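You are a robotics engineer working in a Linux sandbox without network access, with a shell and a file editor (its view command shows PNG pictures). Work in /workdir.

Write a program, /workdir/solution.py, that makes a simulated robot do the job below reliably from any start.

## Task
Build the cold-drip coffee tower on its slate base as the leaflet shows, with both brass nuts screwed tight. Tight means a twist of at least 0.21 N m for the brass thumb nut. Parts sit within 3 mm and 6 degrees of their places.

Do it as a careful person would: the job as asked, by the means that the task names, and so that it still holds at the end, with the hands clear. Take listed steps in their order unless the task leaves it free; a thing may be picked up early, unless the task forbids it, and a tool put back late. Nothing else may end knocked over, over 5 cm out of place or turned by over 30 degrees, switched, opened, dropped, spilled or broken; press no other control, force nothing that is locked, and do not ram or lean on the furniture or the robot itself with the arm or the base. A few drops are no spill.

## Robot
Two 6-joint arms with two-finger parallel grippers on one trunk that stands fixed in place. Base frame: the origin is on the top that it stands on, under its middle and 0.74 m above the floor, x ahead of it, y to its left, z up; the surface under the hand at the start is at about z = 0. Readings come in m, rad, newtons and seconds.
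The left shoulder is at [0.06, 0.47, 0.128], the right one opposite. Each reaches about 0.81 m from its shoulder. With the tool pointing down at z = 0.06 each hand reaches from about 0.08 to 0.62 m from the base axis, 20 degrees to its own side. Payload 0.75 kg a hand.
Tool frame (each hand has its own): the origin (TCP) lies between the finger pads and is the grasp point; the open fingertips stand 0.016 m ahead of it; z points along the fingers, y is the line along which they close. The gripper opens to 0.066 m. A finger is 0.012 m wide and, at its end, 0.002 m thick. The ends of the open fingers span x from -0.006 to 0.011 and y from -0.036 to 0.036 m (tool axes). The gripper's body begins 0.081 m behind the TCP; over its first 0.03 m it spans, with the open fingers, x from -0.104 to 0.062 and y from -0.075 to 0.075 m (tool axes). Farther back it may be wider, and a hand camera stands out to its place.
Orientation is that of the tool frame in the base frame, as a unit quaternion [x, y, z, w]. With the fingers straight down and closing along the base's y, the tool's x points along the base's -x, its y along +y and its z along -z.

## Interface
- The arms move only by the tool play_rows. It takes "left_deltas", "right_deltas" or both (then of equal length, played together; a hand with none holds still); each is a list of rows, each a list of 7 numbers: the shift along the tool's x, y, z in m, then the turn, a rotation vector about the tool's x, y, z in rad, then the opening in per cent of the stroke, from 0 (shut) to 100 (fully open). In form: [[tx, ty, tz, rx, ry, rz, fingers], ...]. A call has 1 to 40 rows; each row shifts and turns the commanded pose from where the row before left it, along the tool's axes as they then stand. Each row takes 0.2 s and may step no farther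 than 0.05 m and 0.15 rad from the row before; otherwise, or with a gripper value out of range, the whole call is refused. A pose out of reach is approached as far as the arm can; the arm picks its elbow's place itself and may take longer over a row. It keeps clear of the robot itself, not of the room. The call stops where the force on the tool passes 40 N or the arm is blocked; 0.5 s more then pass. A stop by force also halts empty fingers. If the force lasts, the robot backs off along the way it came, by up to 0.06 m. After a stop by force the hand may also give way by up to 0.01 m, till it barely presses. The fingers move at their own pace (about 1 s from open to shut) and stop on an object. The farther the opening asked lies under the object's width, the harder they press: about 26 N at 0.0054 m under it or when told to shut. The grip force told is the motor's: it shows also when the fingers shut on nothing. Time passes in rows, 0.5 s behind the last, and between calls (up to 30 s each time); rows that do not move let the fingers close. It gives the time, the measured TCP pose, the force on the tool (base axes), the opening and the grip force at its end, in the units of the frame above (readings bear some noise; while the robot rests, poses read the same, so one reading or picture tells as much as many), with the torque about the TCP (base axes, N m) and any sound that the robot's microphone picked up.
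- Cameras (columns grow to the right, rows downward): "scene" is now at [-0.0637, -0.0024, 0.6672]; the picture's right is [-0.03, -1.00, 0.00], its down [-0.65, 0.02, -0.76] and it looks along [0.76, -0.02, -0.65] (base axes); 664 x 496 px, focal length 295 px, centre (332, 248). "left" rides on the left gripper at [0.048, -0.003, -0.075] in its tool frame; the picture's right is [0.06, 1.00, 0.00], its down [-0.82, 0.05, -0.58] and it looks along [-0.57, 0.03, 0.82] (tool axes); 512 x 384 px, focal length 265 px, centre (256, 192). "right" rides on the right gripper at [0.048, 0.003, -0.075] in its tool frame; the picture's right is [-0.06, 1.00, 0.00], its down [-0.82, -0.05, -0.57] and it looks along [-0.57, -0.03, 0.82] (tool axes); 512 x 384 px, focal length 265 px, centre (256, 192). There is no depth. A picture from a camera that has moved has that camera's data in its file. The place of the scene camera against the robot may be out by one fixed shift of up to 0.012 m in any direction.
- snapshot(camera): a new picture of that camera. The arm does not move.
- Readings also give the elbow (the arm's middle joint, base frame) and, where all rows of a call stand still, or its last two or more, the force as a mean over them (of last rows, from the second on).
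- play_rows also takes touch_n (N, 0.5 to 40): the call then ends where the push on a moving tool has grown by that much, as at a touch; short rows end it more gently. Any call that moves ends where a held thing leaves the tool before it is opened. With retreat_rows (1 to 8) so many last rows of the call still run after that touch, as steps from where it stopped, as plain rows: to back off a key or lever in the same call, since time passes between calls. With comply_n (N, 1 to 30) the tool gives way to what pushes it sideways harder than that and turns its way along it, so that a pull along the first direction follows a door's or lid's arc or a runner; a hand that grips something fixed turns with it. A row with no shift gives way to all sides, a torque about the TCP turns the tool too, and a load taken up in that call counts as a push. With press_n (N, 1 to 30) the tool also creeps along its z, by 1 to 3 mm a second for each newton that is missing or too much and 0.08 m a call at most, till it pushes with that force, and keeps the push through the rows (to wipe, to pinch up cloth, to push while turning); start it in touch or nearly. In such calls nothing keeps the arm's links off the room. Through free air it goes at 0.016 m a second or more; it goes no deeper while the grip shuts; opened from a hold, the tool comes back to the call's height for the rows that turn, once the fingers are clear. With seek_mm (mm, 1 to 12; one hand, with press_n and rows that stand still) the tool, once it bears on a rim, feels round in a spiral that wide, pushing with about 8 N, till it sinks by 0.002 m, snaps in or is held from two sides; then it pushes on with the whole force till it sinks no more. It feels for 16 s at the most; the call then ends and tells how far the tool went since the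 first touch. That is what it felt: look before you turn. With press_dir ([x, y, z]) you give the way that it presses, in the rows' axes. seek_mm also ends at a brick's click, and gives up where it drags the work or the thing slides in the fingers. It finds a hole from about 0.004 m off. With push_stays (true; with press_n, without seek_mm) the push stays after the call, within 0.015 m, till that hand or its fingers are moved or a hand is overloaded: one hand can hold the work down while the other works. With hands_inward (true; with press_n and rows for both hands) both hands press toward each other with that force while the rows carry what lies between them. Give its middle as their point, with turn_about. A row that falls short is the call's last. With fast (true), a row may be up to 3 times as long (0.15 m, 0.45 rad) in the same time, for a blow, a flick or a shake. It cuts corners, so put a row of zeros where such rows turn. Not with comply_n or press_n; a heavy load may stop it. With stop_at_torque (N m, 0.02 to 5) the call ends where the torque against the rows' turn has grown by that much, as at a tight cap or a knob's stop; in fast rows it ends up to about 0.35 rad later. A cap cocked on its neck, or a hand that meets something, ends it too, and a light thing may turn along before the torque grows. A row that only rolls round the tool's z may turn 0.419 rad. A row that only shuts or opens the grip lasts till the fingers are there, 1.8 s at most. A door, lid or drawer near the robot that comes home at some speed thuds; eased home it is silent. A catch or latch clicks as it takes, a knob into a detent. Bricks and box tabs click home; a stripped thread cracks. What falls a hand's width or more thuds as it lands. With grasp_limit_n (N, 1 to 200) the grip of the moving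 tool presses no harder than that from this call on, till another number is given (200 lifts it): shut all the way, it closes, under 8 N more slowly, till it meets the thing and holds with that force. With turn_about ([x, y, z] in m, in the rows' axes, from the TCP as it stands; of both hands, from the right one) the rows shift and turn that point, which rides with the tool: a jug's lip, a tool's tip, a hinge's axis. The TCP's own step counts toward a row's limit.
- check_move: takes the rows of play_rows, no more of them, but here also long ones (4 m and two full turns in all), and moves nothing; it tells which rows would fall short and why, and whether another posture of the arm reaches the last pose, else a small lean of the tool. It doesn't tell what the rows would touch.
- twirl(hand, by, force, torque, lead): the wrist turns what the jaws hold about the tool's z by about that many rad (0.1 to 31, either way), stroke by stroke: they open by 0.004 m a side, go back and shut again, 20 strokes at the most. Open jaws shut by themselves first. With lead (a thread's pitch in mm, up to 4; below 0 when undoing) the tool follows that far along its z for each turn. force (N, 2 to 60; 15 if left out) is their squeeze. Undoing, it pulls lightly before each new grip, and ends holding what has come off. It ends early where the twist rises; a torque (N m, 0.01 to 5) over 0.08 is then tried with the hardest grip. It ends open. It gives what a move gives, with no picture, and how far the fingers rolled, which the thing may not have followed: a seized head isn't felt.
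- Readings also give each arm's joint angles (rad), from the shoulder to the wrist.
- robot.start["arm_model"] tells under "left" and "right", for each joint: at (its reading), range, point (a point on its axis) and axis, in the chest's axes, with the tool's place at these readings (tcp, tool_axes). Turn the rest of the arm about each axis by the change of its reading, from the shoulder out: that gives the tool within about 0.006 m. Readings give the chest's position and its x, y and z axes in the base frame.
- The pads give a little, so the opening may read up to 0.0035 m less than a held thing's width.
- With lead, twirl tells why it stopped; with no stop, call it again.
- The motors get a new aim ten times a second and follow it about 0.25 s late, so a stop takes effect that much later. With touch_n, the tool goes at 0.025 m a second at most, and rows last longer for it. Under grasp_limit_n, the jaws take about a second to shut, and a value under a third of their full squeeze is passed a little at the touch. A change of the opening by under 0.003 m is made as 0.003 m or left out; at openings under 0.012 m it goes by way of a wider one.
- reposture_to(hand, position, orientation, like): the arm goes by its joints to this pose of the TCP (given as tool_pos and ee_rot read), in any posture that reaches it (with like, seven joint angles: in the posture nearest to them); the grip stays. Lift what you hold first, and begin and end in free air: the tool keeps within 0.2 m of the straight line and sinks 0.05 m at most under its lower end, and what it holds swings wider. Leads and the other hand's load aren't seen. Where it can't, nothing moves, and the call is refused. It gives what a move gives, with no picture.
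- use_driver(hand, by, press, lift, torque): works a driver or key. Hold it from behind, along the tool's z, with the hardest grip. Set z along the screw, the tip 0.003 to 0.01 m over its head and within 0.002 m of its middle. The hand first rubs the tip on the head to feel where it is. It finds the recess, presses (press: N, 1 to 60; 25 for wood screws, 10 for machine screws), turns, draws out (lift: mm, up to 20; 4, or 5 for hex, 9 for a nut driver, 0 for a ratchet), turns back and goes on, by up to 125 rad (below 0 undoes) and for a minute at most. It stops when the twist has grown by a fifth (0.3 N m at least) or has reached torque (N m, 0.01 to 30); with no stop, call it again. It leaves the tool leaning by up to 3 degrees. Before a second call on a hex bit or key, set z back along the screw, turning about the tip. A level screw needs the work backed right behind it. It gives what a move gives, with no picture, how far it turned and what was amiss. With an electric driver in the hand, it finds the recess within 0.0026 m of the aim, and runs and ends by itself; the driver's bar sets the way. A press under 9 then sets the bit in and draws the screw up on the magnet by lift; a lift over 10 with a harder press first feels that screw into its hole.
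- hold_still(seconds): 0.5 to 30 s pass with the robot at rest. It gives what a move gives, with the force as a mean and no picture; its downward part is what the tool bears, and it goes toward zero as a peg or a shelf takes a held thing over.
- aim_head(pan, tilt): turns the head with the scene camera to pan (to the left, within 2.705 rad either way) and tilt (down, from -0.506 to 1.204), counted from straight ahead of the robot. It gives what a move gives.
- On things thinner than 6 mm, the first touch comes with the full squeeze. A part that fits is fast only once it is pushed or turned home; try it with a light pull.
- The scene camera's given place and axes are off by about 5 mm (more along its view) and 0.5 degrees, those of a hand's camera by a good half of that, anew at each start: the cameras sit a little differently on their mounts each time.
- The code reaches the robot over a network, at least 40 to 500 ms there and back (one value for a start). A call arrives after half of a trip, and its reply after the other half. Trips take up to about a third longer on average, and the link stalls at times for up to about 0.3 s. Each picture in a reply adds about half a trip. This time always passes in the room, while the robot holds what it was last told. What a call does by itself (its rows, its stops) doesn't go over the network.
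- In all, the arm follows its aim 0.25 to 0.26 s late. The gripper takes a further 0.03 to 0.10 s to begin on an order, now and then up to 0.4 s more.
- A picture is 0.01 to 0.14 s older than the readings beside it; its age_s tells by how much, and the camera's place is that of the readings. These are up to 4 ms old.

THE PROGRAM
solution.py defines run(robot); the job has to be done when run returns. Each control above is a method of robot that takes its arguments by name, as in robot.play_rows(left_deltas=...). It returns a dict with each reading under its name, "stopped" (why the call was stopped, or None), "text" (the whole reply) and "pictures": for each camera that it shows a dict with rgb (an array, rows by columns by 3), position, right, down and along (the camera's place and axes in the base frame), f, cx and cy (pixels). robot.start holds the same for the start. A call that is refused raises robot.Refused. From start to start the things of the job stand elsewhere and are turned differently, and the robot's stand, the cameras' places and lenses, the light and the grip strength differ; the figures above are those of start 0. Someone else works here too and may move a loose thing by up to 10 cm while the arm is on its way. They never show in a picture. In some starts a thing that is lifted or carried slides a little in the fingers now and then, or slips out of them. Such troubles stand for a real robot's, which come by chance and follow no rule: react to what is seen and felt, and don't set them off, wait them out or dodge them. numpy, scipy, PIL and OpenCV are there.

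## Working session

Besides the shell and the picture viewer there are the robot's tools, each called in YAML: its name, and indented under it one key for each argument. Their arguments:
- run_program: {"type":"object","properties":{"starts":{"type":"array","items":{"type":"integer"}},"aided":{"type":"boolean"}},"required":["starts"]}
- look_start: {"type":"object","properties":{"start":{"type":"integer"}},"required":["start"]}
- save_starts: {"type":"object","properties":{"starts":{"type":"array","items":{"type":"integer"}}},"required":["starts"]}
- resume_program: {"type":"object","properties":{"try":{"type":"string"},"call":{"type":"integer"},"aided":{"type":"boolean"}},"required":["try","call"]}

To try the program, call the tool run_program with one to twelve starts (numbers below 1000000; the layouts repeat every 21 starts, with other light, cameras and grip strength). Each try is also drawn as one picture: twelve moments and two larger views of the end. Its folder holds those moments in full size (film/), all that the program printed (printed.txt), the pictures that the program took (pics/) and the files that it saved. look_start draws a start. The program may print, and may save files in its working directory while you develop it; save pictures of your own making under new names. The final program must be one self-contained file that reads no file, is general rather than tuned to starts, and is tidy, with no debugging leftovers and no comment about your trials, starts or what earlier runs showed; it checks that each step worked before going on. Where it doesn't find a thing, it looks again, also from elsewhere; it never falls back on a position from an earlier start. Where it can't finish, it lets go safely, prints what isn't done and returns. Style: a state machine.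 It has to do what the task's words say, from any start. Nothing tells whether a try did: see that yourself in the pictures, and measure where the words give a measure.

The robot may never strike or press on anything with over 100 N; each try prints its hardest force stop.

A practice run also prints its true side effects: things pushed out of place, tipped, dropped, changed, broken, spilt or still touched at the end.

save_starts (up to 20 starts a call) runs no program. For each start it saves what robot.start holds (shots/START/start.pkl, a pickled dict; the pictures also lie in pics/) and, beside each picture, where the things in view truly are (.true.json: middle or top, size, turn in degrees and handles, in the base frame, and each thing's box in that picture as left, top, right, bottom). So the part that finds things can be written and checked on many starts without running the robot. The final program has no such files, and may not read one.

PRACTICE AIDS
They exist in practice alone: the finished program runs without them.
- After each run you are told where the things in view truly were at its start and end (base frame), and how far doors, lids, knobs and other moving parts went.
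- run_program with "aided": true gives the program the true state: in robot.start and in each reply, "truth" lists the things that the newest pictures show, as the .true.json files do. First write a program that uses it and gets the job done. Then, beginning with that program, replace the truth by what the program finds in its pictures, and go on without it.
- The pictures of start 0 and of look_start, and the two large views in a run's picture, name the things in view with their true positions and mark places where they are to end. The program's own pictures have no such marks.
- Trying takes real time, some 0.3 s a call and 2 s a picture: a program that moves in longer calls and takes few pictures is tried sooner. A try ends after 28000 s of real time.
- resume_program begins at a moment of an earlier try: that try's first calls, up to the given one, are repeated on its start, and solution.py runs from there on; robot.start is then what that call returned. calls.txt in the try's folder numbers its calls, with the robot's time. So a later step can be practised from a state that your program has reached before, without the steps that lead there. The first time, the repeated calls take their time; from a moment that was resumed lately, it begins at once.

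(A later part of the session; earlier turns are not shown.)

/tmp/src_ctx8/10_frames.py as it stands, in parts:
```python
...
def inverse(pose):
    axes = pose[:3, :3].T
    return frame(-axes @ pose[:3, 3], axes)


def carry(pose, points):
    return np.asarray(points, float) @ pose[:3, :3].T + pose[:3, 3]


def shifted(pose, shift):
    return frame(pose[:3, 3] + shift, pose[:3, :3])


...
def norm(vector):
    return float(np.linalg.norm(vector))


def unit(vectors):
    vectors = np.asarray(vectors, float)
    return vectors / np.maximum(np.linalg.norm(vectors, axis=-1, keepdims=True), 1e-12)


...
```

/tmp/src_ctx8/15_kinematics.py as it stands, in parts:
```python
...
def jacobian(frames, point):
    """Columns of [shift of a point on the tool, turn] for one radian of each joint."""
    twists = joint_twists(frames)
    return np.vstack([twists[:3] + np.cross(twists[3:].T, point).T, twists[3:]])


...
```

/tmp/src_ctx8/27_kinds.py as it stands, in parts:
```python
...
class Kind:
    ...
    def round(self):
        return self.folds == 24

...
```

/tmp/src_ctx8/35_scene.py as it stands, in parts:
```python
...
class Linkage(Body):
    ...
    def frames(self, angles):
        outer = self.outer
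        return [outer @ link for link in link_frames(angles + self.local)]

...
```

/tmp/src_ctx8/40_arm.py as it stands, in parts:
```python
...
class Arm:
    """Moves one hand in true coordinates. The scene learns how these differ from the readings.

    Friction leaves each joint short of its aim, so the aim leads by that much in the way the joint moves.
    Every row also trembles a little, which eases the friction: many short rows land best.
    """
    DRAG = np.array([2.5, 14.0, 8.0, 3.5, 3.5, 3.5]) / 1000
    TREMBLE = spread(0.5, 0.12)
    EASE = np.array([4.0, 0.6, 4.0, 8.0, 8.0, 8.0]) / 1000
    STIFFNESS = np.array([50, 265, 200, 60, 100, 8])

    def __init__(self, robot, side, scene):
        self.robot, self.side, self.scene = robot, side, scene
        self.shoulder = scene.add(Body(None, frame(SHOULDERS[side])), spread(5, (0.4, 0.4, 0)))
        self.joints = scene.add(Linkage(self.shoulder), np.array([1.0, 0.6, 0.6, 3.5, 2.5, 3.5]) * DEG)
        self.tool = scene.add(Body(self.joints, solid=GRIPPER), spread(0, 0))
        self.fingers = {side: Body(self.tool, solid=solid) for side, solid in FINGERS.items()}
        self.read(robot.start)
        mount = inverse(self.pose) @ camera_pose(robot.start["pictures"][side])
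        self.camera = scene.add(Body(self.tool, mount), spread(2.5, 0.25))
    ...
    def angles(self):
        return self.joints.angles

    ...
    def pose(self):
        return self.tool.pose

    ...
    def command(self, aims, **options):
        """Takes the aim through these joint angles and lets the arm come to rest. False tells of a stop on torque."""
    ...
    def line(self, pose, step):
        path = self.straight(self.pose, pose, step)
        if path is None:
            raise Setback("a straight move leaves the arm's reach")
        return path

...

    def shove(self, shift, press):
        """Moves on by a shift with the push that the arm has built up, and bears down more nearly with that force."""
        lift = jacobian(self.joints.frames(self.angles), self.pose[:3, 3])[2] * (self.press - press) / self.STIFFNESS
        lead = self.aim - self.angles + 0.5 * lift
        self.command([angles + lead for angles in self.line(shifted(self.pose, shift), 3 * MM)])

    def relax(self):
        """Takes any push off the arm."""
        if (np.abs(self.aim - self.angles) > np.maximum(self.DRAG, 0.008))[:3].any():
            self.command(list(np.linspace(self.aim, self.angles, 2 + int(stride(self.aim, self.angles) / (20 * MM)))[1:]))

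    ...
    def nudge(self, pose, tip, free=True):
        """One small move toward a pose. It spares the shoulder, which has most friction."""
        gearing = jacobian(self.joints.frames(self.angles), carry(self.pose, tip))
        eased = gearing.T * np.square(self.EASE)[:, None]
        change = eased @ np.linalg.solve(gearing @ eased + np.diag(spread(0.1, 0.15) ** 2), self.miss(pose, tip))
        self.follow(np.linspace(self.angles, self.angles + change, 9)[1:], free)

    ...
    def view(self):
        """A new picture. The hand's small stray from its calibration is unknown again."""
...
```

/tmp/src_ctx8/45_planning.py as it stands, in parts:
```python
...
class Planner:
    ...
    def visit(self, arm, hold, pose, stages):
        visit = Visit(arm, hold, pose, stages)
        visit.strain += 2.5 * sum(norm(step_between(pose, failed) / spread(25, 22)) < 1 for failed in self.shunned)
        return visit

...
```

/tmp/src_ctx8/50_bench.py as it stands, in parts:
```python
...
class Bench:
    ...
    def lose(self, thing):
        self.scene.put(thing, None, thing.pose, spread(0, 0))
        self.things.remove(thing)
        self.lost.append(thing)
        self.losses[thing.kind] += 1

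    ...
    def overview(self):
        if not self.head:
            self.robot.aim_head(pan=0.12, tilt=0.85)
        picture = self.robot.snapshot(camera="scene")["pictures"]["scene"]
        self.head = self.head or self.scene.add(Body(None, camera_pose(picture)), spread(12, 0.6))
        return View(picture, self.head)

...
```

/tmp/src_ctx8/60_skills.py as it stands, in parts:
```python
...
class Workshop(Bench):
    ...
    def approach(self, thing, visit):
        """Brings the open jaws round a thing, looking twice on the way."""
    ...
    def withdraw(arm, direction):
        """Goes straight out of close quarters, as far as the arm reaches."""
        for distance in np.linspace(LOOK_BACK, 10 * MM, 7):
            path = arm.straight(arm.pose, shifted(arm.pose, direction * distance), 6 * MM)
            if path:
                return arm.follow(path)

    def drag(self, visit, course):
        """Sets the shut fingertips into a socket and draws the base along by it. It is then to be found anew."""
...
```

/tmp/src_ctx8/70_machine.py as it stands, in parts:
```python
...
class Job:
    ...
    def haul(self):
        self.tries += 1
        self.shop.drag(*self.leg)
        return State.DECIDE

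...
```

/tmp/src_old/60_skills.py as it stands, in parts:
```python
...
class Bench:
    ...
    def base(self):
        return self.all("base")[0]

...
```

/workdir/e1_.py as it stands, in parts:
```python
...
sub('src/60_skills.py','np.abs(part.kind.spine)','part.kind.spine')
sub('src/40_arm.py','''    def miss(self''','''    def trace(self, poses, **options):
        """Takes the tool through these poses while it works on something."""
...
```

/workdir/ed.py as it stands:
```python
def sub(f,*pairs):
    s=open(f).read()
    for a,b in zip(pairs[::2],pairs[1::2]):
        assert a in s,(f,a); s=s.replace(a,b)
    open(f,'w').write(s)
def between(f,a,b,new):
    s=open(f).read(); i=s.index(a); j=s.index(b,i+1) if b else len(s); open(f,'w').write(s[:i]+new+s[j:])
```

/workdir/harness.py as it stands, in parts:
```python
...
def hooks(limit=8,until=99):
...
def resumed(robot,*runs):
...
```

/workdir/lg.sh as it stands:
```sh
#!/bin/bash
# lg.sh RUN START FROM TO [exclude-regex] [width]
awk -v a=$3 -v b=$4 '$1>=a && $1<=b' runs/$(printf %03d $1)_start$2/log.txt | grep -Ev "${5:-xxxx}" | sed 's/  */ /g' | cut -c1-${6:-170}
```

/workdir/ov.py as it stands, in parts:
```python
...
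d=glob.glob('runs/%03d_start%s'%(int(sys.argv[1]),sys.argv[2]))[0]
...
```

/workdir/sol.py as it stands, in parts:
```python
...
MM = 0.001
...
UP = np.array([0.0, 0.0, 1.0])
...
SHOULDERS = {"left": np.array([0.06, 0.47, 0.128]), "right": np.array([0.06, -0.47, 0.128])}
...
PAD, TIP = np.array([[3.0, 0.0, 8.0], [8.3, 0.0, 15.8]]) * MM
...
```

```bash
cd /workdir && cat > slips.py <<'E'
import re,glob,sys
for f in sorted(glob.glob('runs/%03d_*/log.txt'%int(sys.argv[1]))):
    G={}
    for l in open(f):
        m=re.match(r' *(\d+) fit (\d+) sup ([\d.]+) len (\d+) \| [\d.]+ (.*) tilt ([\d.]+) err \[(.*?)\] ttilt (\d+) grasp',l)
        if m: G.setdefault((int(m[1]),int(m[2]),m[5]),[]).append((float(m[3]),int(m[4]),float(m[6]),round(sum(float(x)**2 for x in m[7].split())**.5,1),int(m[8])))
    for k,v in G.items():
        if v[-1][0]-v[0][0]>.035 or v[0][3]>3.5 or abs(v[0][2]-v[0][4])>5: print(f.split('/')[1][9:],*k,v[0],v[-1][:4])
E
python3 slips.py 31; python3 ov.py 31 24 "[59,60]" 2 1.4; sed -n '/^class Lathe/,/^class Solid/p;' src/20_solids.py | head -5; grep -n "^class\|^def\|    def" src/20_solids.py src/30_fitting.py src/35_scene.py src/38_finding.py | cut -c1-150
```

```text
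21 442 93 nut (0.66, 249, 6.7, 1.2, 1) (0.73, 203, 18.5, 1.8)
21 448 94 nut (0.66, 196, 3.1, 1.9, 18) (0.67, 242, 22.2, 1.7)
21 450 95 nut (0.59, 197, 1.4, 1.1, 20) (0.63, 231, 4.3, 1.4)
21 475 103 nut (0.65, 288, 1.3, 4.3, 0) (0.52, 293, 10.0, 12.0)
21 480 105 nut (0.64, 289, 1.3, 3.5, 3) (0.68, 291, 2.5, 4.4)
22 238 53 post (0.86, 702, 1.3, 3.6, 1) (0.86, 694, 1.3, 3.7)
22 247 55 post (0.87, 686, 1.3, 3.8, 1) (0.86, 671, 1.3, 3.8)
24 222 56 carafe (0.78, 593, 1.7, 1.6, 2) (0.82, 574, 1.4, 3.9)
24 241 60 funnel (0.62, 671, 0.8, 1.4, 0) (0.7, 717, 30.6, 3.8)
24 243 61 funnel (0.69, 709, 0.3, 2.9, 30) (0.7, 709, 0.6, 2.9)
24 245 62 funnel (0.66, 716, 0.3, 3.0, 30) (0.65, 701, 1.0, 2.9)
24 283 71 funnel (0.61, 695, 32.4, 1.3, 32) (0.69, 710, 8.4, 2.9)
24 285 72 funnel (0.69, 710, 0.2, 2.9, 29) (0.7, 705, 0.6, 2.9)
24 287 73 funnel (0.65, 709, 0.8, 2.5, 29) (0.65, 708, 1.0, 2.5)
26 974 153 globe (0.57, 1128, 3.1, 2.0, 3) (0.62, 1150, 4.8, 2.2)
31 336 76 nut (0.71, 262, 5.8, 0.8, 7) (0.75, 206, 17.8, 3.1)
31 338 77 nut (0.65, 269, 1.5, 1.1, 2) (0.69, 218, 20.4, 1.2)
31 565 92 nut (0.68, 255, 7.9, 0.7, 2) (0.66, 197, 10.7, 2.1)
31 567 93 nut (0.64, 250, 0.2, 1.4, 7) (0.67, 198, 31.1, 3.2)
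31 569 94 nut (0.56, 246, 5.8, 0.9, 7) (0.6, 200, 20.9, 2.0)
33 156 43 carafe (0.49, 843, 2.9, 4.7, 2) (0.69, 798, 1.4, 2.0)
33 178 48 funnel (0.56, 641, 0.7, 0.5, 0) (0.61, 639, 29.6, 3.8)
33 420 89 wide shelf (0.86, 425, 0.3, 3.9, 1) (0.85, 328, 0.3, 5.4)
35 281 60 carafe (0.47, 1070, 0.9, 1.2, 1) (0.52, 1087, 1.4, 1.6)
35 338 70 wide shelf (0.66, 581, 0.6, 2.1, 0) (0.86, 435, 4.8, 16.1)
35 341 71 wide shelf (0.34, 261, 3.2, 14.8, 5) (0.61, 713, 16.5, 16.5)
35 346 72 wide shelf (0.56, 715, 0.9, 16.6, 11) (0.74, 576, 10.3, 3.0)
35 532 108 nut (0.77, 192, 6.2, 1.8, 0) (0.83, 213, 18.6, 1.3)
35 534 109 nut (0.72, 220, 0.7, 2.6, 20) (0.72, 211, 18.2, 1.6)
35 536 110 nut (0.6, 222, 0.5, 1.6, 19) (0.69, 228, 24.3, 2.7)
35 736 124 nut (0.75, 193, 5.3, 2.6, 0) (0.76, 210, 1.2, 2.0)
35 738 125 nut (0.65, 195, 2.3, 1.7, 7) (0.69, 185, 6.7, 1.2)
35 1028 152 globe (0.5, 1119, 1.8, 1.9, 3) (0.55, 1117, 2.7, 1.6)
35 1034 153 globe (0.53, 1122, 3.6, 1.8, 5) (0.57, 1158, 1.4, 2.2)
src/20_solids.py:4:class Section:
src/20_solids.py:8:    def __init__(self, polygon):
src/20_solids.py:19:    def distance(self, u, v):
src/20_solids.py:28:def edge_samples(starts, ends, normals_a, normals_b, spacing=3 * MM):
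src/20_solids.py:39:def loft_edges(rings, spacing=3 * MM):
src/20_solids.py:50:def circle(radius, centre=(0, 0), corners=48):
src/20_solids.py:55:def rectangle(half_x, half_y, centre=(0, 0)):
src/20_solids.py:59:def at_height(outline, z):
src/20_solids.py:63:class Turned:
src/20_solids.py:66:    def __init__(self, profile, centre=(0, 0)):
src/20_solids.py:73:    def distance(self, points):
src/20_solids.py:78:class Slab:
src/20_solids.py:81:    def __init__(self, outline, bottom, top):
src/20_solids.py:88:    def distance(self, points):
src/20_solids.py:94:class Block:
src/20_solids.py:97:    def __init__(self, corners, lines=()):
src/20_solids.py:104:    def distance(self, points):
src/20_solids.py:108:def box(low, high):
src/20_solids.py:112:class Solid:
src/20_solids.py:116:    def __init__(self, pieces, holes=(), halo=0.5 * MM):
src/20_solids.py:126:    def hole_edges(hole):
src/20_solids.py:132:    def distance(self, points):
src/20_solids.py:138:    def standing(self, spot, axes):
src/20_solids.py:144:    def hull(self):
src/20_solids.py:148:    def skin(self, spacing):
src/20_solids.py:159:    def outline(self, eye):
src/20_solids.py:167:    def hides(self, points, eye, margin=-0.3 * MM):
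src/30_fitting.py:12:class View:
src/30_fitting.py:17:    def __init__(self, picture, camera):
src/30_fitting.py:26:    def project(self, points):
src/30_fitting.py:29:    def ray(self, pixels):
src/30_fitting.py:33:    def contains(self, points, border=3):
src/30_fitting.py:38:    def squareness(gx, gy, nx, ny, strictness=0.7):
src/30_fitting.py:43:    def edge_strength(self, pixels, normals):
src/30_fitting.py:52:    def tints(self):
src/30_fitting.py:60:    def tint_at(self, points, colours):
src/30_fitting.py:65:    def edge_maps(self):
src/30_fitting.py:74:    def best_slide(self, pixels, normals, lengths, reach):
src/30_fitting.py:91:def eighths(normals):
src/30_fitting.py:95:def unhidden(points, screens):
src/30_fitting.py:104:class Trace:
src/30_fitting.py:107:    def __init__(self, view, solid, pose, screens=()):
src/30_fitting.py:118:    def place(self, pose):
src/30_fitting.py:126:    def peaks(self, reach):
src/30_fitting.py:138:    def met_at(self, shifts):
src/30_fitting.py:147:    def gearing(self):
src/30_fitting.py:155:    def length(self):
src/30_fitting.py:159:    def support(self):
src/35_scene.py:3:def adjoint(axes, origin):
src/35_scene.py:11:class Body:
src/35_scene.py:14:    def __init__(self, parent=None, local=None, solid=None):
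src/35_scene.py:19:    def outer(self):
src/35_scene.py:23:    def pose(self):
src/35_scene.py:27:    def centre(self):
src/35_scene.py:30:    def lineage(self):
src/35_scene.py:33:    def twists(self):
src/35_scene.py:36:    def correct(self, step):
src/35_scene.py:40:class Linkage(Body):
src/35_scene.py:43:    def __init__(self, parent):
src/35_scene.py:47:    def frames(self, angles):
src/35_scene.py:52:    def pose(self):
src/35_scene.py:55:    def twists(self):
src/35_scene.py:58:    def correct(self, step):
src/35_scene.py:62:class Scene:
src/35_scene.py:66:    def __init__(self):
src/35_scene.py:70:    def add(self, body, doubt):
src/35_scene.py:77:    def loosen(self, body, doubt):
src/35_scene.py:80:    def put(self, body, parent, pose, doubt):
src/35_scene.py:88:    def memory(self):
src/35_scene.py:91:    def recall(self, memory):
src/35_scene.py:97:    def traces(views, bodies, others=()):
src/35_scene.py:115:    def gearing(self, traces):
src/35_scene.py:132:    def correct(self, step):
src/35_scene.py:137:    def guess(self, number):
src/35_scene.py:145:    def fit(self, views, bodies, others=(), slide=0, rolls=(0,), reaches=(7, 4, 2), guess=0):
src/35_scene.py:184:    def slid(views, traces, reach, rolls):
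src/38_finding.py:3:def lattice(*ranges):
src/38_finding.py:7:def directions(count):
src/38_finding.py:12:class Thing(Body):
src/38_finding.py:13:    def __init__(self, kind, pose=None):
src/38_finding.py:18:    def yaw(self):
src/38_finding.py:22:    def covers(self, point):
src/38_finding.py:25:    def overlaps(self, other):
src/38_finding.py:29:def best(pairs, count=1):
src/38_finding.py:33:def support(traces):
src/38_finding.py:37:class Search:
src/38_finding.py:43:    def __init__(self, views, known):
src/38_finding.py:48:    def screens(self, view):
src/38_finding.py:51:    def sights(self, view, points):
src/38_finding.py:58:    def layer(self, height, colours):
src/38_finding.py:69:    def footprint(self, kind, yaw):
src/38_finding.py:79:    def spots(self, kind):
src/38_finding.py:99:    def footing(self, thing):
src/38_finding.py:106:    def fill(self, thing):
src/38_finding.py:114:    def best_offset(self, views, kind, pose, offsets):
src/38_finding.py:123:    def refined(self, thing):
src/38_finding.py:130:    def judged(self, thing):
src/38_finding.py:135:    def tries(self, kind, poses, offsets):
src/38_finding.py:147:    def settle(self, kind, poses, offsets):
src/38_finding.py:153:    def examine(self, kind, centre, yaw, thorough):
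src/38_finding.py:168:    def near(self, part):
src/38_finding.py:175:    def parts(self, kinds, thorough):
src/38_finding.py:193:    def sweep(self, kind):
```

View /workdir/v/a.png

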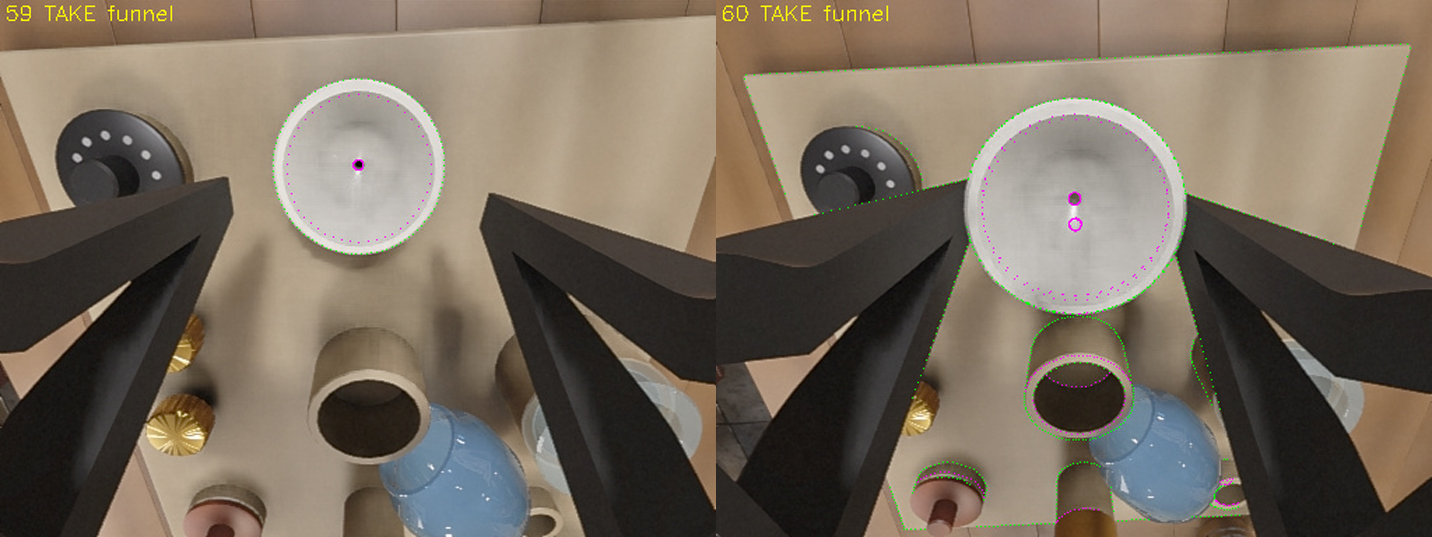

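```bash
cd /workdir && sed -n '62,183p' src/35_scene.py; sed -n '29,57p;114,175p' src/38_finding.py; cat mock.py
```

```text
class Scene:
    """All bodies with unknowns and their joint covariance; pictures pull them into place."""
    SHARP = 0.7

    def __init__(self):
        self.bodies = []
        self.covariance = np.zeros((0, 0))

    def add(self, body, doubt):
        body.slot = np.arange(6) + len(self.covariance)
        self.bodies.append(body)
        self.covariance = np.pad(self.covariance, (0, 6))
        self.loosen(body, doubt)
        return body

    def loosen(self, body, doubt):
        self.covariance[body.slot, body.slot] += np.square(doubt)

    def put(self, body, parent, pose, doubt):
        """Hangs a body on a parent at this pose and forgets what was known about it."""
        body.parent = parent
        body.local = inverse(body.outer) @ pose
        self.covariance[body.slot] = 0
        self.covariance[:, body.slot] = 0
        self.loosen(body, doubt)

    def memory(self):
        return [(body.parent, body.local) for body in self.bodies], self.covariance.copy()

    def recall(self, memory):
        for body, (parent, local) in zip(self.bodies, memory[0]):
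            body.parent, body.local = parent, local
        self.covariance = memory[1].copy()

    @staticmethod
    def traces(views, bodies, others=()):
        """For each view and body, the edges that show past the view's screens and all the other bodies."""
        poses = {body: body.pose for body in (*bodies, *others)}
        found = {}
        for view in views:
            back = inverse(view.camera.pose)
            placed = {body: back @ pose for body, pose in poses.items()}
            centres = np.array([carry(pose, body.solid.centre) for body, pose in placed.items()])
            ranges, radii = np.linalg.norm(centres, axis=1), np.array([body.solid.radius for body in placed])
            widths = np.where(radii < ranges, np.arcsin(np.minimum(radii / ranges, 1)), np.pi)
            for k, body in enumerate(bodies):
                apart = np.arccos(np.clip(unit(centres) @ unit(centres[k]), -1, 1))
                before = (apart < widths + widths[k]) & (ranges - radii < ranges[k] + radii[k])
                screens = [(other.solid, pose) for (other, pose), near in zip(placed.items(), before)
                           if near and other is not body]
                found[view, body] = Trace(view, body.solid, placed[body], view.screens + screens)
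        return found

    def gearing(self, traces):
        """The unknowns that move the traces, and the pixels that each moves each sample by."""
        chains = {(view, body): [(link, 1) for link in body.lineage()] + [(link, -1) for link in view.camera.lineage()]
                  for view, body in traces}
        used = {link for chain in chains.values() for link, _ in chain}
        twists = {link: link.twists() for link in self.bodies if link in used}
        backs = {view: inverse(view.camera.pose) for view in {view for view, _ in traces}}
        rows = []
        for (view, body), trace in traces.items():
            motion = np.zeros((6, len(self.covariance)))
            for link, sign in chains[view, body]:
                if link in twists:
                    motion[:, link.slot] += sign * twists[link]
            rows.append(trace.gearing() @ (adjoint(backs[view][:3, :3], backs[view][:3, 3]) @ motion))
        active = np.concatenate([link.slot for link in twists])
        return active, np.vstack(rows)[:, active]

    def correct(self, step):
        for body in self.bodies:
            if step[body.slot].any():
                body.correct(step[body.slot])

    def guess(self, number):
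        """A correction as large as the present doubts allow: none for number 0, then in opposite pairs."""
        if not number:
            return np.zeros(len(self.covariance))
        variances, axes = np.linalg.eigh(self.covariance)
        draw = np.random.default_rng((number + 1) // 2).standard_normal(len(variances))
        return (-1) ** number * axes @ (np.sqrt(variances.clip(0)) * draw) * self.covariance.any(0)

    def fit(self, views, bodies, others=(), slide=0, rolls=(0,), reaches=(7, 4, 2), guess=0):
        """Lays the bodies' edges on the pictures', starting from a guess, and returns the traces.

        With slide, each picture is first searched that many pixels round, at these rolls.
        """
        total = self.guess(guess)
        self.correct(total)
        for reach in (0,) * bool(slide) + tuple(reaches):
            traces = self.traces(views, bodies, others)
            active, gearing = self.gearing(traces)
            prior = self.covariance[np.ix_(active, active)]
            lengths = np.concatenate([trace.lengths for trace in traces.values()])
            if reach:
                offsets, weights = map(np.vstack, zip(*(trace.peaks(reach + 2) for trace in traces.values())))
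                doubt = np.sqrt(((gearing @ prior) * gearing).sum(1).clip(0) + self.SHARP ** 2)
                blurs = [np.minimum(doubt, blur) for blur in np.geomspace(reach / 2, max(reach / 5, self.SHARP), 5)]
            else:
                offsets, weights, blurs = self.slid(views, traces, slide, rolls)[:, None], 1.0, [lengths * 0 + 3]
            change = np.zeros(len(active))
            for blur in blurs:
                miss = (offsets - (gearing @ change)[:, None]) / blur[:, None] * bool(reach)
                belief = weights * np.exp(-0.5 * miss ** 2)
                sure = belief.sum(1)
                targets = (belief * offsets).sum(1) / (sure + 1e-9) + gearing @ total[active]
                weighted = gearing.T * (sure / (sure + 0.2) * lengths / 10 / blur ** 2)
                information = weighted @ gearing
                system = np.eye(len(active)) + information @ prior
                pull = np.linalg.solve(system, weighted @ targets)
                change = prior @ pull - total[active]
            step = self.covariance[:, active] @ pull - total
            self.correct(step)
            total += step
        gained = self.covariance[:, active] @ np.linalg.solve(system, information) @ self.covariance[active]
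        self.covariance -= (gained + gained.T) / 2
        for (view, body), trace in traces.items():
            trace.place(inverse(view.camera.pose) @ body.pose)
        return traces

    @staticmethod
def best(pairs, count=1):
    return sorted(pairs, key=lambda pair: -pair[0])[:count]


def support(traces):
    return sum(trace.support * trace.length for trace in traces) / (sum(trace.length for trace in traces) + 20)


class Search:
    """Finds things in views whose cameras are known: colour proposes spots and edges settle the pose."""
    CELL = 5 * MM
    XS, YS = np.arange(0.1, 0.8, CELL), np.arange(-0.66, 0.66, CELL)
    SURE, LIKELY, FAINT = 0.52, 0.4, 0.3

    def __init__(self, views, known):
        self.views, self.known = views, list(known)
        self.backs = {view: inverse(view.camera.pose) for view in views}
        self.layers = {}

    def screens(self, view):
        return view.screens + [(body.solid, self.backs[view] @ body.pose) for body in self.known]

    def sights(self, view, points):
        """The indices of the points that show in a view, and these points in its camera's frame."""
        points = carry(self.backs[view], points)
        seen = np.flatnonzero(view.contains(points))
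        seen = seen[unhidden(points[seen], self.screens(view))]
        return seen, points[seen]

    def best_offset(self, views, kind, pose, offsets):
        """The share of edges that is met at the best of these offsets from a pose, and the thing there."""
        met, length = np.zeros(len(offsets)), 30.0
        for view, screens in views.items():
            trace = Trace(view, kind.solid, self.backs[view] @ pose, screens)
            met += trace.met_at(offsets @ self.backs[view][:3, :3].T)
            length += trace.length
        return met.max() / length, Thing(kind, shifted(pose, offsets[met.argmax()]))

    def refined(self, thing):
        kind, scene = thing.kind, Scene()
        doubt = spread(3, 10 if kind.round else 3) if kind.sink else spread((4, 4, 0), (0, 0, 2))
        middle = scene.add(Body(None, thing.pose @ frame(kind.solid.centre)), doubt)
        body = Body(middle, frame(-kind.solid.centre), kind.solid)
        return support(scene.fit(self.views, [body], self.known, reaches=(5, 3, 2)).values()), Thing(kind, body.pose)

    def judged(self, thing):
        """The merit of a part, from its edges, footing and colour, and the part moved to where it fits best."""
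        share, thing = self.refined(thing)
        return share * self.footing(thing) * self.fill(thing) ** 0.3, thing

    def tries(self, kind, poses, offsets):
        """The best offset for each pose, in the nearest few views."""
        views, centre = {}, carry(poses[0], kind.solid.centre) + offsets.mean(0)
        rim = centre + np.array(directions(30))[:, :, 2] * kind.solid.radius * 0.8
        for view in sorted(self.views, key=lambda view: norm(carry(self.backs[view], centre))):
            points = carry(self.backs[view], rim)
            points = points[view.contains(points)]
            screens = [screen for screen in self.screens(view) if len(unhidden(points, [screen])) < len(points)]
            if len(unhidden(points, screens)) > 6 and len(views) < 4:
                views[view] = screens
        return [self.best_offset(views, kind, pose, offsets) for pose in poses]

    def settle(self, kind, poses, offsets):
        """The merit and the part for what the views bear out best. The first and last poses are always tried out."""
        tries = self.tries(kind, poses, offsets)
        likely = best([(share * self.footing(thing), thing) for share, thing in best(tries[1:-1], 30)], 5)
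        return best([self.judged(thing) for _, thing in [tries[0], tries[-1], *likely]])[0]

    def examine(self, kind, centre, yaw, thorough):
        """The merit and the part near a centre. A thorough search also tries it on top of other things."""
        if kind.round:
            attitudes, along, across = directions(100), 18, 18
        else:
            attitudes, along, across = [rot_z(yaw + k * DEG + flip) @ kind.rest
                                        for k in range(-10, 11) for flip in (0, np.pi)], 60, 15
        poses, found = [kind.solid.standing(centre, axes) for axes in attitudes], []
        for lifts in (range(0, 9 if kind.round else 17, 4), range(12, 45, 4))[:1 + thorough]:
            offsets = lattice(range(-along, along + 1, 3), range(-across, across + 1, 3), lifts) @ rot_z(yaw).T
            found.append(self.settle(kind, poses, offsets * MM))
            if found[-1][0] > self.SURE:
                break
        return best(found)[0]

    def near(self, part):
        """The merit and the part if it has only tipped, sunk or risen from where it was."""
        kind, tilts = part.kind, np.arange(-3, 4) * (15 if part.kind.round else 4) * DEG
        poses = [frame(part.centre, turn(tilt)) @ frame(-part.centre) @ part.pose for tilt in lattice(tilts, tilts, [0])]
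        across, rise = np.arange(-12, 13, 3) * MM, kind.sink + 12 * MM
        return self.settle(kind, [part.pose, *poses], lattice(across, across, np.arange(-rise, rise, 3 * MM)))

    def parts(self, kinds, thorough):
# logic dry run with mocked perception: python3 mock.py "[layouts]" [verbose]
import sys,time,traceback
import sol
from aid import *
np.set_printoptions(precision=2,suppress=True,linewidth=200)
V=len(sys.argv)>2
class Dry:
    class Refused(Exception): pass
    def __init__(s,st):
        s.start=st; s.r={k:v for k,v in st.items() if k!='pictures'}; s.r['text']=''; s.rows=s.calls=0; s.turned=0
        s.q={h:np.delete(s.r[h+'_joint angles'],2)*JOINT_SIGNS[h] for h in SHOULDERS}
    def play_rows(s,**k):
        s.calls+=1
        for i,h in enumerate(SHOULDERS):
            arm=s.job.shop.arms[i]
            for row in k.get(h+'_deltas',[]):
                assert norm(row[:3])<=.05 and norm(row[3:6])<=.15 and 0<=row[6]<=100; s.rows+=1
                s.q[h]=joint_angles(link_frames(s.q[h])[-1]@frame(row[:3],turn(row[3:6]))); s.r[h+'_gripper_width']=max(row[6]*.00066,getattr(arm,'w',0)*(row[6]==0))
                if 'stop_at_torque' in k: s.turned+=norm(row[3:6])
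            s.r[h+'_force']=[0,0,10]; s.r[h+'_wrist_torque']=[0,0,.17+.28*(s.turned>37 and 'stop_at_torque' in k)]
            s.r[h+'_joint angles']=np.insert(s.q[h]*JOINT_SIGNS[h],2,0); s.r[h+'_tool_pos']=link_frames(s.q[h])[-1][:3,3]+SHOULDERS[h]
        return {**s.r,'pictures':{},'stopped':'torque' if s.turned>38 and 'stop_at_torque' in k else None}
class T: support=.8; length=500
def out(*a): print(*a,end='\n' if V else ' ',flush=True)
def mock(s):
    def survey(b):
        b.things=[b.scene.add(Thing(KINDS[n],p),spread(1,1)) for n,p in pickle.load(open(f'worlds/{s}.pkl','rb'))]; b.base=b.things[1]
        for a in b.arms: b.park(a)
        if 'site' not in sys.argv: b.base.local=pickle.load(open('worlds/site%d.pkl'%s,'rb')); b.robot.job.sited=True
    Bench.survey=survey
Bench.spot=Bench.audit=lambda *a:None
Bench.fit=lambda b,arm,view,bodies,**k:{x:T for x in bodies}
Arm.view=lambda a:None
Arm.lead=lambda s,a,c:np.random.randn(6)*.001
Workshop.slipped=lambda s,arm,v:arm.load.pose
def shut(arm,thing,hold): arm.w=hold.width-.0008; arm.grip(0)
Workshop.shut=staticmethod(shut)
def lower(arm,goal,height,sink): arm.glide(goal,3*MM); return 0
Workshop.lower=staticmethod(lower)
def tow(pose,pts):
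    pts=np.array(pts)*(1,1,0); end=np.sign(carry(inverse(pose),pts[0])[0]); axle=carry(pose,-end*PIVOT); c=[]
    for p in pts: c.append(frame(p,rot_z(heading(end*(p-axle))))@frame(-end*SOCKET)); axle=carry(c[-1],-end*PIVOT)
    return c
def recover_base(b):
    for a in b.arms: b.park(a)
    b.base.local=nudged(tow(b.base.pose,b.course)[-1],np.random.randn(6)*spread((3,3,0),(0,0,1.5))); b.lost.remove(b.base); b.things.append(b.base); out('leg')
Bench.recover_base=recover_base
def wrap_(cls,name,after=None,before=None):
    f=getattr(cls,name)
    def g(s,*a,**k):
        if before: before(s,*a,**k)
        r=f(s,*a,**k)
        if after: after(s,r,*a,**k)
        return r
    setattr(cls,name,g)
def bt(j):
    w=j.way; out('%s%s:%s%.1f'%(w.part.kind.name[:3],'' if isinstance(w.place,Seat) else '>REST',w.taking.arm.side[0],w.cost),*([desc(w.taking),w.place.centre] if V else []))
wrap_(Job,'take',before=bt); wrap_(Workshop,'drag',before=lambda s,v,c:setattr(s,'course',c))
if V: wrap_(Workshop,'put',before=lambda s,p,v:out('     put',desc(v)))
wrap_(Spanner,'screw_home',before=lambda s:setattr(s.shop.robot,'turned',0))
_bs=sol.best_stroke
def bs(*a):
    r=_bs(*a)
    if a[0][0].robot.job.sited: out('(%s%d)'%(r[1] and r[1].arm.side[0],r[0]/DEG))
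    return r
sol.best_stroke=bs
sol.print=lambda m:'in place.' in m or out('<'+m[:70]+'>')
if __name__=='__main__':
  for s in eval(sys.argv[1]):
    mock(s); rb=Dry(pickle.load(open(f'shots/{s}/start.pkl','rb'))); rb.job=j=Job(rb); t=time.time(); out(s)
    try: j.run()
    except Exception: traceback.print_exc()
    print('base',j.shop.base.pose[:2,3],round(j.shop.base.yaw/DEG),'sim %ds cpu %ds'%(rb.rows*.2+rb.calls*.8,time.time()-t),flush=True)
```

```bash
cd /workdir && ./lg.sh 31 33 53 80 | grep -E "shove|LOWER|TRUTH|LEG" | cut -c1-130; ./lg.sh 31 22 66 98 | grep -E "shove|LOWER|TRUTH|LEG" | cut -c1-130;  ./lg.sh 31 21 58 90 | grep -E "shove|LOWER|TRUTH|LEG" | cut -c1-130
```

```text
 53 LEG right [527.9 -18.9] [396.7 -18.7] base [501.5 40.5] 114
 64 LOWER miss [ 0.1 -0.5 -0.5 -0.5 0.2 -0.6] z 22.8 F [0. 2.3 2.7] lead [-2.8 10.8 9.4 1.8 -3.3 1.6]
 65 shove tip [527.5 -18. 21.1] F [-0.2 1.1 9.4] lead [-1.7 19.7 12.5]
 66 shove tip [527.5 -18. 21.1] F [1.3 2.6 8. ] lead [-1.5 20.5 13.1]
 67 shove tip [521.1 -22.7 21.7] F [14. 14.9 6.3] lead [ 7.6 11.4 31.9]
 68 shove tip [510.5 -30.2 22.2] F [13. 12.3 8. ] lead [19.1 20.1 29. ]
 69 shove tip [503.7 -34.1 22.3] F [14.9 12.2 8.6] lead [36.4 20.7 35.4]
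 70 shove tip [498.5 -36.7 22.6] F [15.8 8.4 9.9] lead [56. 26.9 28.5]
 71 shove tip [493.4 -37.9 22.9] F [14.7 4.2 9.9] lead [73.8 27.4 29.2]
 72 shove tip [488.6 -38.5 23.4] F [16.6 5.2 10.8] lead [89.1 29. 25.1]
 73 shove tip [482.6 -37.9 23.8] F [15.7 -0.7 12. ] lead [104.2 31. 20.2]
 74 shove tip [473.9 -34.5 24.9] F [14.6 -2.9 9.4] lead [112.6 32.1 17.4]
 75 shove tip [464.5 -31.1 25.8] F [17.4 0.3 11.6] lead [119.7 29.9 24.3]
 76 shove tip [428.8 -14.3 27.8] F [ 9. -1. 14.6] lead [75.7 33.8 22.6]
 77 shove tip [403.2 -11.1 27.9] F [ 8.2 4.7 10.8] lead [44.3 27.1 18.8]
 78 shove tip [369.1 -13.3 7.2] F [2.7 4.9 0. ] lead [-0.9 0.4 4.8]
 66 LEG right [568.7 -79.4] [443.7 -74.5] base [548.1 -17.8] 108
 80 LOWER miss [ 1.9 -0.5 -1.5 -0.6 -0. -0.7] z 24.9 F [1. 2.7 2.2] lead [-5. 16. 5.4 -1.1 -7.1 2.5]
 81 shove tip [566.7 -81. 23. ] F [-1.4 0.4 9.3] lead [-4.1 25.7 5.9]
 82 shove tip [566.6 -81. 23. ] F [-1.5 -1. 7.8] lead [-3.5 26.6 7. ]
 83 shove tip [559.2 -86.1 23.4] F [13.7 12.1 5.5] lead [ 6.4 20.3 21.3]
 84 shove tip [548.8 -92.6 24.2] F [16.3 11.6 7.4] lead [19.2 30. 18.1]
 85 shove tip [544.9 -94.9 24.3] F [16.3 9.1 9. ] lead [39.2 25.9 34.8]
 86 shove tip [538.8 -96.4 24.9] F [17.1 7.2 9.7] lead [57.4 30.7 31. ]
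 87 shove tip [531.9 -97. 25.7] F [16.4 3.8 10.7] lead [73. 34.5 27. ]
 88 shove tip [519.8 -91.3 24.9] F [16.8 4. 9.6] lead [75.8 32.9 25.2]
 89 shove tip [508.7 -91.7 25.9] F [17.9 4.4 11. ] lead [83.8 36. 21.8]
 90 shove tip [488.2 -84.8 27.3] F [ 9.4 -1.3 14. ] lead [71.6 41.7 17.3]
 91 shove tip [467.8 -78.4 27.5] F [ 9.4 1.4 10.5] lead [53.9 31.1 26. ]
 92 shove tip [423.3 -65.3 12.6] F [0.3 1.6 2.7] lead [-5. 17.3 4.3]
 97 TRUTH MOVED slate tower base ([0.537, -0.014, 0.013], 0) -> [0.501, -0.027, 0.013] 0
 58 LEG left [484. -27.] [365.6 -40.7] base [538.9 -61.8] -32
 67 LOWER miss [ 1.1 -0.3 -1.6 -0.3 0.6 -0.5] z 24.3 F [ 2.1 -2.3 2.8] lead [-0.1 15.1 8.2 -9.3 -8. 9.1]
 68 shove tip [482.5 -27.4 22.4] F [ 2. -1.5 5.2] lead [-0.7 23.8 6.8]
 69 shove tip [482.8 -27.4 22.2] F [0.4 0.5 9.7] lead [-1.2 30.1 8. ]
 70 shove tip [481. -25. 22.5] F [ 15.9 -13.7 6.1] lead [-14.6 12.8 38.5]
 71 shove tip [474.5 -19.6 23.3] F [ 16.3 -13.6 8.9] lead [-34.1 18.4 42.4]
 72 shove tip [471.9 -17.7 23.7] F [ 18.8 -11.6 8.2] lead [-54.4 22.9 36.8]
 73 shove tip [471.1 -17.2 23.7] F [18.8 -7.2 10.1] lead [-77.7 25.8 40.4]
 74 shove tip [471.1 -17.3 23.8] F [21.8 -6.8 9.6] lead [-99.3 24. 42. ]
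 75 shove tip [467.5 -18. 24.2] F [21.1 -2. 11.7] lead [-116. 26.1 41.8]
 76 shove tip [429.3 -41.3 24.6] F [11.6 -1.5 13.9] lead [-70.1 29.6 33.2]
 77 shove tip [417.1 -36.2 25.1] F [ 17.9 -11.5 8.9] lead [-60.9 19.7 39.7]
 78 shove tip [405.5 -30. 25.7] F [ 17.2 -10.4 8.8] lead [-68.8 21.9 38.2]
 79 shove tip [400.6 -28.4 25.9] F [19.7 -8. 9.7] lead [-86.9 23. 40.5]
 80 shove tip [396.4 -29.6 25.7] F [18. -3.3 10.7] lead [-104.6 23. 42.6]
 81 shove tip [391.2 -31.1 25.8] F [19.1 -3.3 12. ] lead [-121.9 23.4 41.8]
 82 shove tip [358.9 -45.3 28. ] F [10.2 5.1 17. ] lead [-87.9 32. 30.9]
 83 shove tip [324.8 -56.7 17.3] F [0.8 1.4 4.8] lead [-11.3 14.6 10.6]
 84 shove tip [328.2 -50.5 6.5] F [-2.6 3.7 2.3] lead [ 4.1 10.1 2.3]
 88 TRUTH MOVED slate tower base ([0.531, -0.046, 0.013], 0) -> [0.445, -0.034, 0.013] 0
```

```bash
cd /workdir && cat > e8a.py <<'E'
from ed import *
between('src/60_skills.py','    def drag(self','    def make_safe','''    def drag(self, visit, course):
        """Sets the shut fingertips into a socket and draws the base along by it. It is then to be found anew.

        The hand bears down only as hard as keeps the tips in, and stops before they ride out or the waist stalls.
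        """
        arm, start = visit.arm, self.base.pose
        self.approach(self.base, visit)
        course = carry(self.base.pose @ inverse(start), course)
        self.lose(self.base)
        arm.nudge(shifted(arm.pose, -UP * 8 * MM), TIP, free=False)
        for press in (9, 4):
            arm.shove(UP * 0, press)
        floor = carry(arm.pose, TIP)[2]
        for _ in range(len(course) // 2 + 12):
            tip = carry(arm.pose, TIP)
            distances, rise = np.linalg.norm((course - tip)[:, :2], axis=1), tip[2] - floor
            arrived = distances[-1] < max(4 * MM, distances[-2])
            if arrived or distances.min() > 25 * MM or abs(rise) > 3.3 * MM or abs(arm.aim[0] - arm.angles[0]) > 0.11:
                break
            way = unit((course[min(distances.argmin() + 3, len(course) - 1)] - tip) * (1, 1, 0))
            arm.shove(way * min(distances[-1] + 2 * MM, 15 * MM), 1 + 4 * max(0, rise / MM - 0.7))
        arm.relax()
        self.withdraw(arm, UP)

''')
E
cat ed.py; python3 e8a.py; python3 build.py; cat > solution.py <<'E'
import sys; sys.path.insert(0,'/workdir')
from harness import *
@guarded
def run(robot):
    hooks(0); j=resumed(robot,31); j.haul(); j.shop.arms[0].view(); j.shop.overview()
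E
sed -n '/def drag/,/def make_safe/p' src/60_skills.py | tail -8
```

```text
def sub(f,*pairs):
    s=open(f).read()
    for a,b in zip(pairs[::2],pairs[1::2]):
        assert a in s,(f,a); s=s.replace(a,b)
    open(f,'w').write(s)
def between(f,a,b,new):
    s=open(f).read(); i=s.index(a); j=s.index(b,i+1) if b else len(s); open(f,'w').write(s[:i]+new+s[j:])
            if arrived or distances.min() > 25 * MM or abs(rise) > 3.3 * MM or abs(arm.aim[0] - arm.angles[0]) > 0.11:
                break
            way = unit((course[min(distances.argmin() + 3, len(course) - 1)] - tip) * (1, 1, 0))
            arm.shove(way * min(distances[-1] + 2 * MM, 15 * MM), 1 + 4 * max(0, rise / MM - 0.7))
        arm.relax()
        self.withdraw(arm, UP)

    def make_safe(self, arm):
```

resume_program:
  try: "031_start24"
  call: 57
  aided: true

```text
start 24: the program ran to its end; ended at 337 s after 22 calls; force stops 0; side effects: none; picture: runs/032_start24/film.png
truly, at the start (base frame, m): slate tower base middle [0.587, 0.032, 0.013], turned -21.0 degrees; cherry post middle [0.611, -0.379, 0.026], turned 115.0 degrees; cherry post middle [0.59, -0.334, 0.026], turned 115.0 degrees; wide tower shelf middle [0.566, -0.268, 0.021], turned -155.0 degrees; narrow tower shelf middle [0.532, -0.196, 0.021], turned -155.0 degrees; amber glass carafe middle [0.428, 0.181, 0.04], turned 99.0 degrees; china funnel middle [0.517, 0.195, 0.024], turned 99.0 degrees; glass brewing beaker middle [0.412, 0.277, 0.032], turned 99.0 degrees; steel coffee sieve middle [0.374, 0.442, 0.02], turned -164.0 degrees; drip spreader middle [0.601, 0.209, 0.022], turned 99.0 degrees; brass dripper middle [0.485, 0.389, 0.031], turned 99.0 degrees; blue water globe middle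 [0.453, 0.329, 0.035], turned -131.0 degrees; cherry globe stopper middle [0.568, 0.403, 0.022], turned 99.0 degrees; brass thumb nut middle [0.589, 0.276, 0.017], turned 99.0 degrees; brass thumb nut middle [0.586, 0.326, 0.017], turned -44.0 degrees; coffee tower leaflet middle [0.242, -0.061, 0.133], turned 99.0 degrees
truly, at the end (base frame, m): slate tower base middle [0.525, 0.014, 0.013], turned -20.0 degrees; cherry post middle [0.611, -0.379, 0.026], turned 115.0 degrees; cherry post middle [0.59, -0.334, 0.026], turned 115.0 degrees; wide tower shelf middle [0.566, -0.268, 0.021], turned -155.0 degrees; narrow tower shelf middle [0.532, -0.196, 0.021], turned -155.0 degrees; amber glass carafe middle [0.428, 0.181, 0.04], turned 99.0 degrees; china funnel middle [0.517, 0.195, 0.024], turned 99.0 degrees; glass brewing beaker middle [0.412, 0.277, 0.032], turned 99.0 degrees; steel coffee sieve middle [0.374, 0.442, 0.02], turned -164.0 degrees; drip spreader middle [0.601, 0.209, 0.022], turned 99.0 degrees; brass dripper middle [0.485, 0.389, 0.031], turned 99.0 degrees; blue water globe middle [0.453, 0.329, 0.035], turned -131.0 degrees; cherry globe stopper middle [0.568, 0.403, 0.022], turned 99.0 degrees; brass thumb nut middle [0.589, 0.276, 0.017], turned 99.0 degrees; brass thumb nut middle [0.586, 0.326, 0.017], turned -44.0 degrees; coffee tower leaflet middle [0.242, -0.061, 0.133], turned 99.0 degrees
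```

```bash
cd /workdir && ./lg.sh 32 24 0 999 | grep -E "shove|LOWER|TRUTH|LEG|RESUMED|PRINT" | cut -c1-130
```

```text
 57 RESUMED /workdir/runs/031_start24/st/j57.pkl 0.0005916079783099997
 57 LEG left [474.9 35.9] [387.7 -24.5] base [535.5 12.3] -21
 68 LOWER miss [ 0.7 0.2 0.1 -0.2 0.4 -0.6] z 22.4 F [ 0.2 -0.5 2.2] lead [ -2.2 9.2 13.5 -2.8 -12.2 6.2]
 69 shove tip [475. 35.7 21.8] F [ 2.8 -1.7 8. ] lead [-2.1 16.7 16. ]
 70 shove tip [475. 35.8 21.8] F [0.6 0. 4.8] lead [-1.9 12.3 12.5]
 71 shove tip [475.2 35.7 21.7] F [ 15.2 -10.3 1. ] lead [-21.9 -2.5 25.2]
 72 shove tip [470.9 37.3 23.5] F [15.3 -6.8 0.3] lead [-41. -0.9 27.1]
 73 shove tip [469.5 37.5 23.9] F [16.2 -7. 3.5] lead [-62. 7.9 25.8]
 74 shove tip [469.2 37.7 24. ] F [18.5 -4. 5.1] lead [-87.8 12.2 29.4]
 75 shove tip [467.7 37.1 24. ] F [16.7 2.2 8.5] lead [-111.8 17.2 27.2]
 78 TRUTH MOVED slate tower base ([0.529, 0.013, 0.013], 0) -> [0.525, 0.014, 0.013] 0
```

```bash
cd /workdir && cat > e8b.py <<'E'
from ed import *
between('src/60_skills.py','    def drag(self','    def make_safe','''    def drag(self, visit, course):
        """Sets the shut fingertips into a socket and draws the base along by it. It is then to be found anew."""
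        arm, start = visit.arm, self.base.pose
        self.approach(self.base, visit)
        course = carry(self.base.pose @ inverse(start), course)
        self.lose(self.base)
        arm.nudge(shifted(arm.pose, -UP * 8 * MM), TIP, free=False)
        for _ in range(2):
            arm.shove(UP * 0, 9)
        self.tow(arm, course)
        arm.relax()
        self.withdraw(arm, UP)

    @staticmethod
    def tow(arm, course):
        """Takes the fingertips along a course.

        Where the waist is too weak, the arm works them in and out, so that the base creeps sideways.
        Where they ride up the socket's rim, it eases off till they sink back.
        """
        floor, side = carry(arm.pose, TIP)[2], 1
        for _ in range(len(course) + 12):
            tip = carry(arm.pose, TIP)
            ahead, rise = (course - tip) * (1, 1, 0), tip[2] - floor
            nearest = np.linalg.norm(ahead, axis=1).argmin()
            if nearest == len(course) - 1 or norm(ahead[nearest]) > 22 * MM or abs(rise) > 4.5 * MM:
                return
            outward = unit((tip - SHOULDERS[arm.side]) * (1, 1, 0))
            way = unit(ahead[min(nearest + 3, len(course) - 1)])
            if rise > 2.5 * MM:
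                way, side = outward, 1
            elif abs(arm.aim[0] - arm.angles[0]) > 0.8 * arm.WAIST_LEAD:
                side = -side if -side * ahead[nearest] @ outward > 4 * MM else side
                way += outward * (side - way @ outward)
            else:
                side = 1 if way @ outward > 0 else -1
            arm.shove(way * 15 * MM, 6 + 2 * max(0, rise / MM))

''')
between('src/40_arm.py','    def shove(self','    def relax','''    def shove(self, shift, press):
        """Moves on by a shift with the push that the arm has built up, and bears down more nearly with that force."""
        lift = jacobian(self.joints.frames(self.angles), self.pose[:3, 3])[2] * (self.press - press) / self.STIFFNESS
        aims = self.line(shifted(self.pose, shift), 3 * MM) + (self.aim - self.angles + 0.5 * lift)
        aims[:, 0] = np.clip(aims[:, 0], self.angles[0] - self.WAIST_LEAD, self.angles[0] + self.WAIST_LEAD)
        self.command(list(aims))

''')
sub('src/40_arm.py','''    STIFFNESS = np.array([50, 265, 200, 60, 100, 8])
''','''    STIFFNESS = np.array([50, 265, 200, 60, 100, 8])
    WAIST_LEAD = 0.105  # with much more, the arm counts as blocked
''')
E
python3 e8b.py; python3 build.py
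```

```text
(no output)
```

resume_program:
  try: "031_start24"
  call: 57
  aided: true

```text
start 24: the program ran to its end; ended at 362 s after 33 calls; force stops 0; side effects: none; picture: runs/033_start24/film.png
truly, at the start (base frame, m): slate tower base middle [0.587, 0.032, 0.013], turned -21.0 degrees; cherry post middle [0.611, -0.379, 0.026], turned 115.0 degrees; cherry post middle [0.59, -0.334, 0.026], turned 115.0 degrees; wide tower shelf middle [0.566, -0.268, 0.021], turned -155.0 degrees; narrow tower shelf middle [0.532, -0.196, 0.021], turned -155.0 degrees; amber glass carafe middle [0.428, 0.181, 0.04], turned 99.0 degrees; china funnel middle [0.517, 0.195, 0.024], turned 99.0 degrees; glass brewing beaker middle [0.412, 0.277, 0.032], turned 99.0 degrees; steel coffee sieve middle [0.374, 0.442, 0.02], turned -164.0 degrees; drip spreader middle [0.601, 0.209, 0.022], turned 99.0 degrees; brass dripper middle [0.485, 0.389, 0.031], turned 99.0 degrees; blue water globe middle [0.453, 0.329, 0.035], turned -131.0 degrees; cherry globe stopper middle [0.568, 0.403, 0.022], turned 99.0 degrees; brass thumb nut middle [0.589, 0.276, 0.017], turned 99.0 degrees; brass thumb nut middle [0.586, 0.326, 0.017], turned -44.0 degrees; coffee tower leaflet middle [0.242, -0.061, 0.133], turned 99.0 degrees
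truly, at the end (base frame, m): slate tower base middle [0.481, -0.026, 0.013], turned 6.0 degrees; cherry post middle [0.611, -0.379, 0.026], turned 115.0 degrees; cherry post middle [0.59, -0.334, 0.026], turned 115.0 degrees; wide tower shelf middle [0.566, -0.268, 0.021], turned -155.0 degrees; narrow tower shelf middle [0.532, -0.196, 0.021], turned -155.0 degrees; amber glass carafe middle [0.428, 0.181, 0.04], turned 99.0 degrees; china funnel middle [0.517, 0.195, 0.024], turned 99.0 degrees; glass brewing beaker middle [0.412, 0.277, 0.032], turned 99.0 degrees; steel coffee sieve middle [0.374, 0.442, 0.02], turned -164.0 degrees; brass dripper middle [0.485, 0.389, 0.031], turned 99.0 degrees; blue water globe middle [0.453, 0.329, 0.035], turned -131.0 degrees; coffee tower leaflet middle [0.242, -0.061, 0.133], turned 99.0 degrees; tower frame board middle [0.572, -0.281, 0.008], turned 115.0 degrees; tower glassware board middle [0.496, 0.291, 0.021], turned 99.0 degrees; small red t-shirt middle [0.633, -0.698, 0.039], its own corners (two of the hem, then the upper outer ends) [[0.678, -0.685, 0.007], [0.636, -0.685, 0.005], [0.576, -0.634, 0.005], [0.67, -0.795, 0.005]], the middle of its top edge [0.583, -0.721, 0.011], 20% lying open
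```

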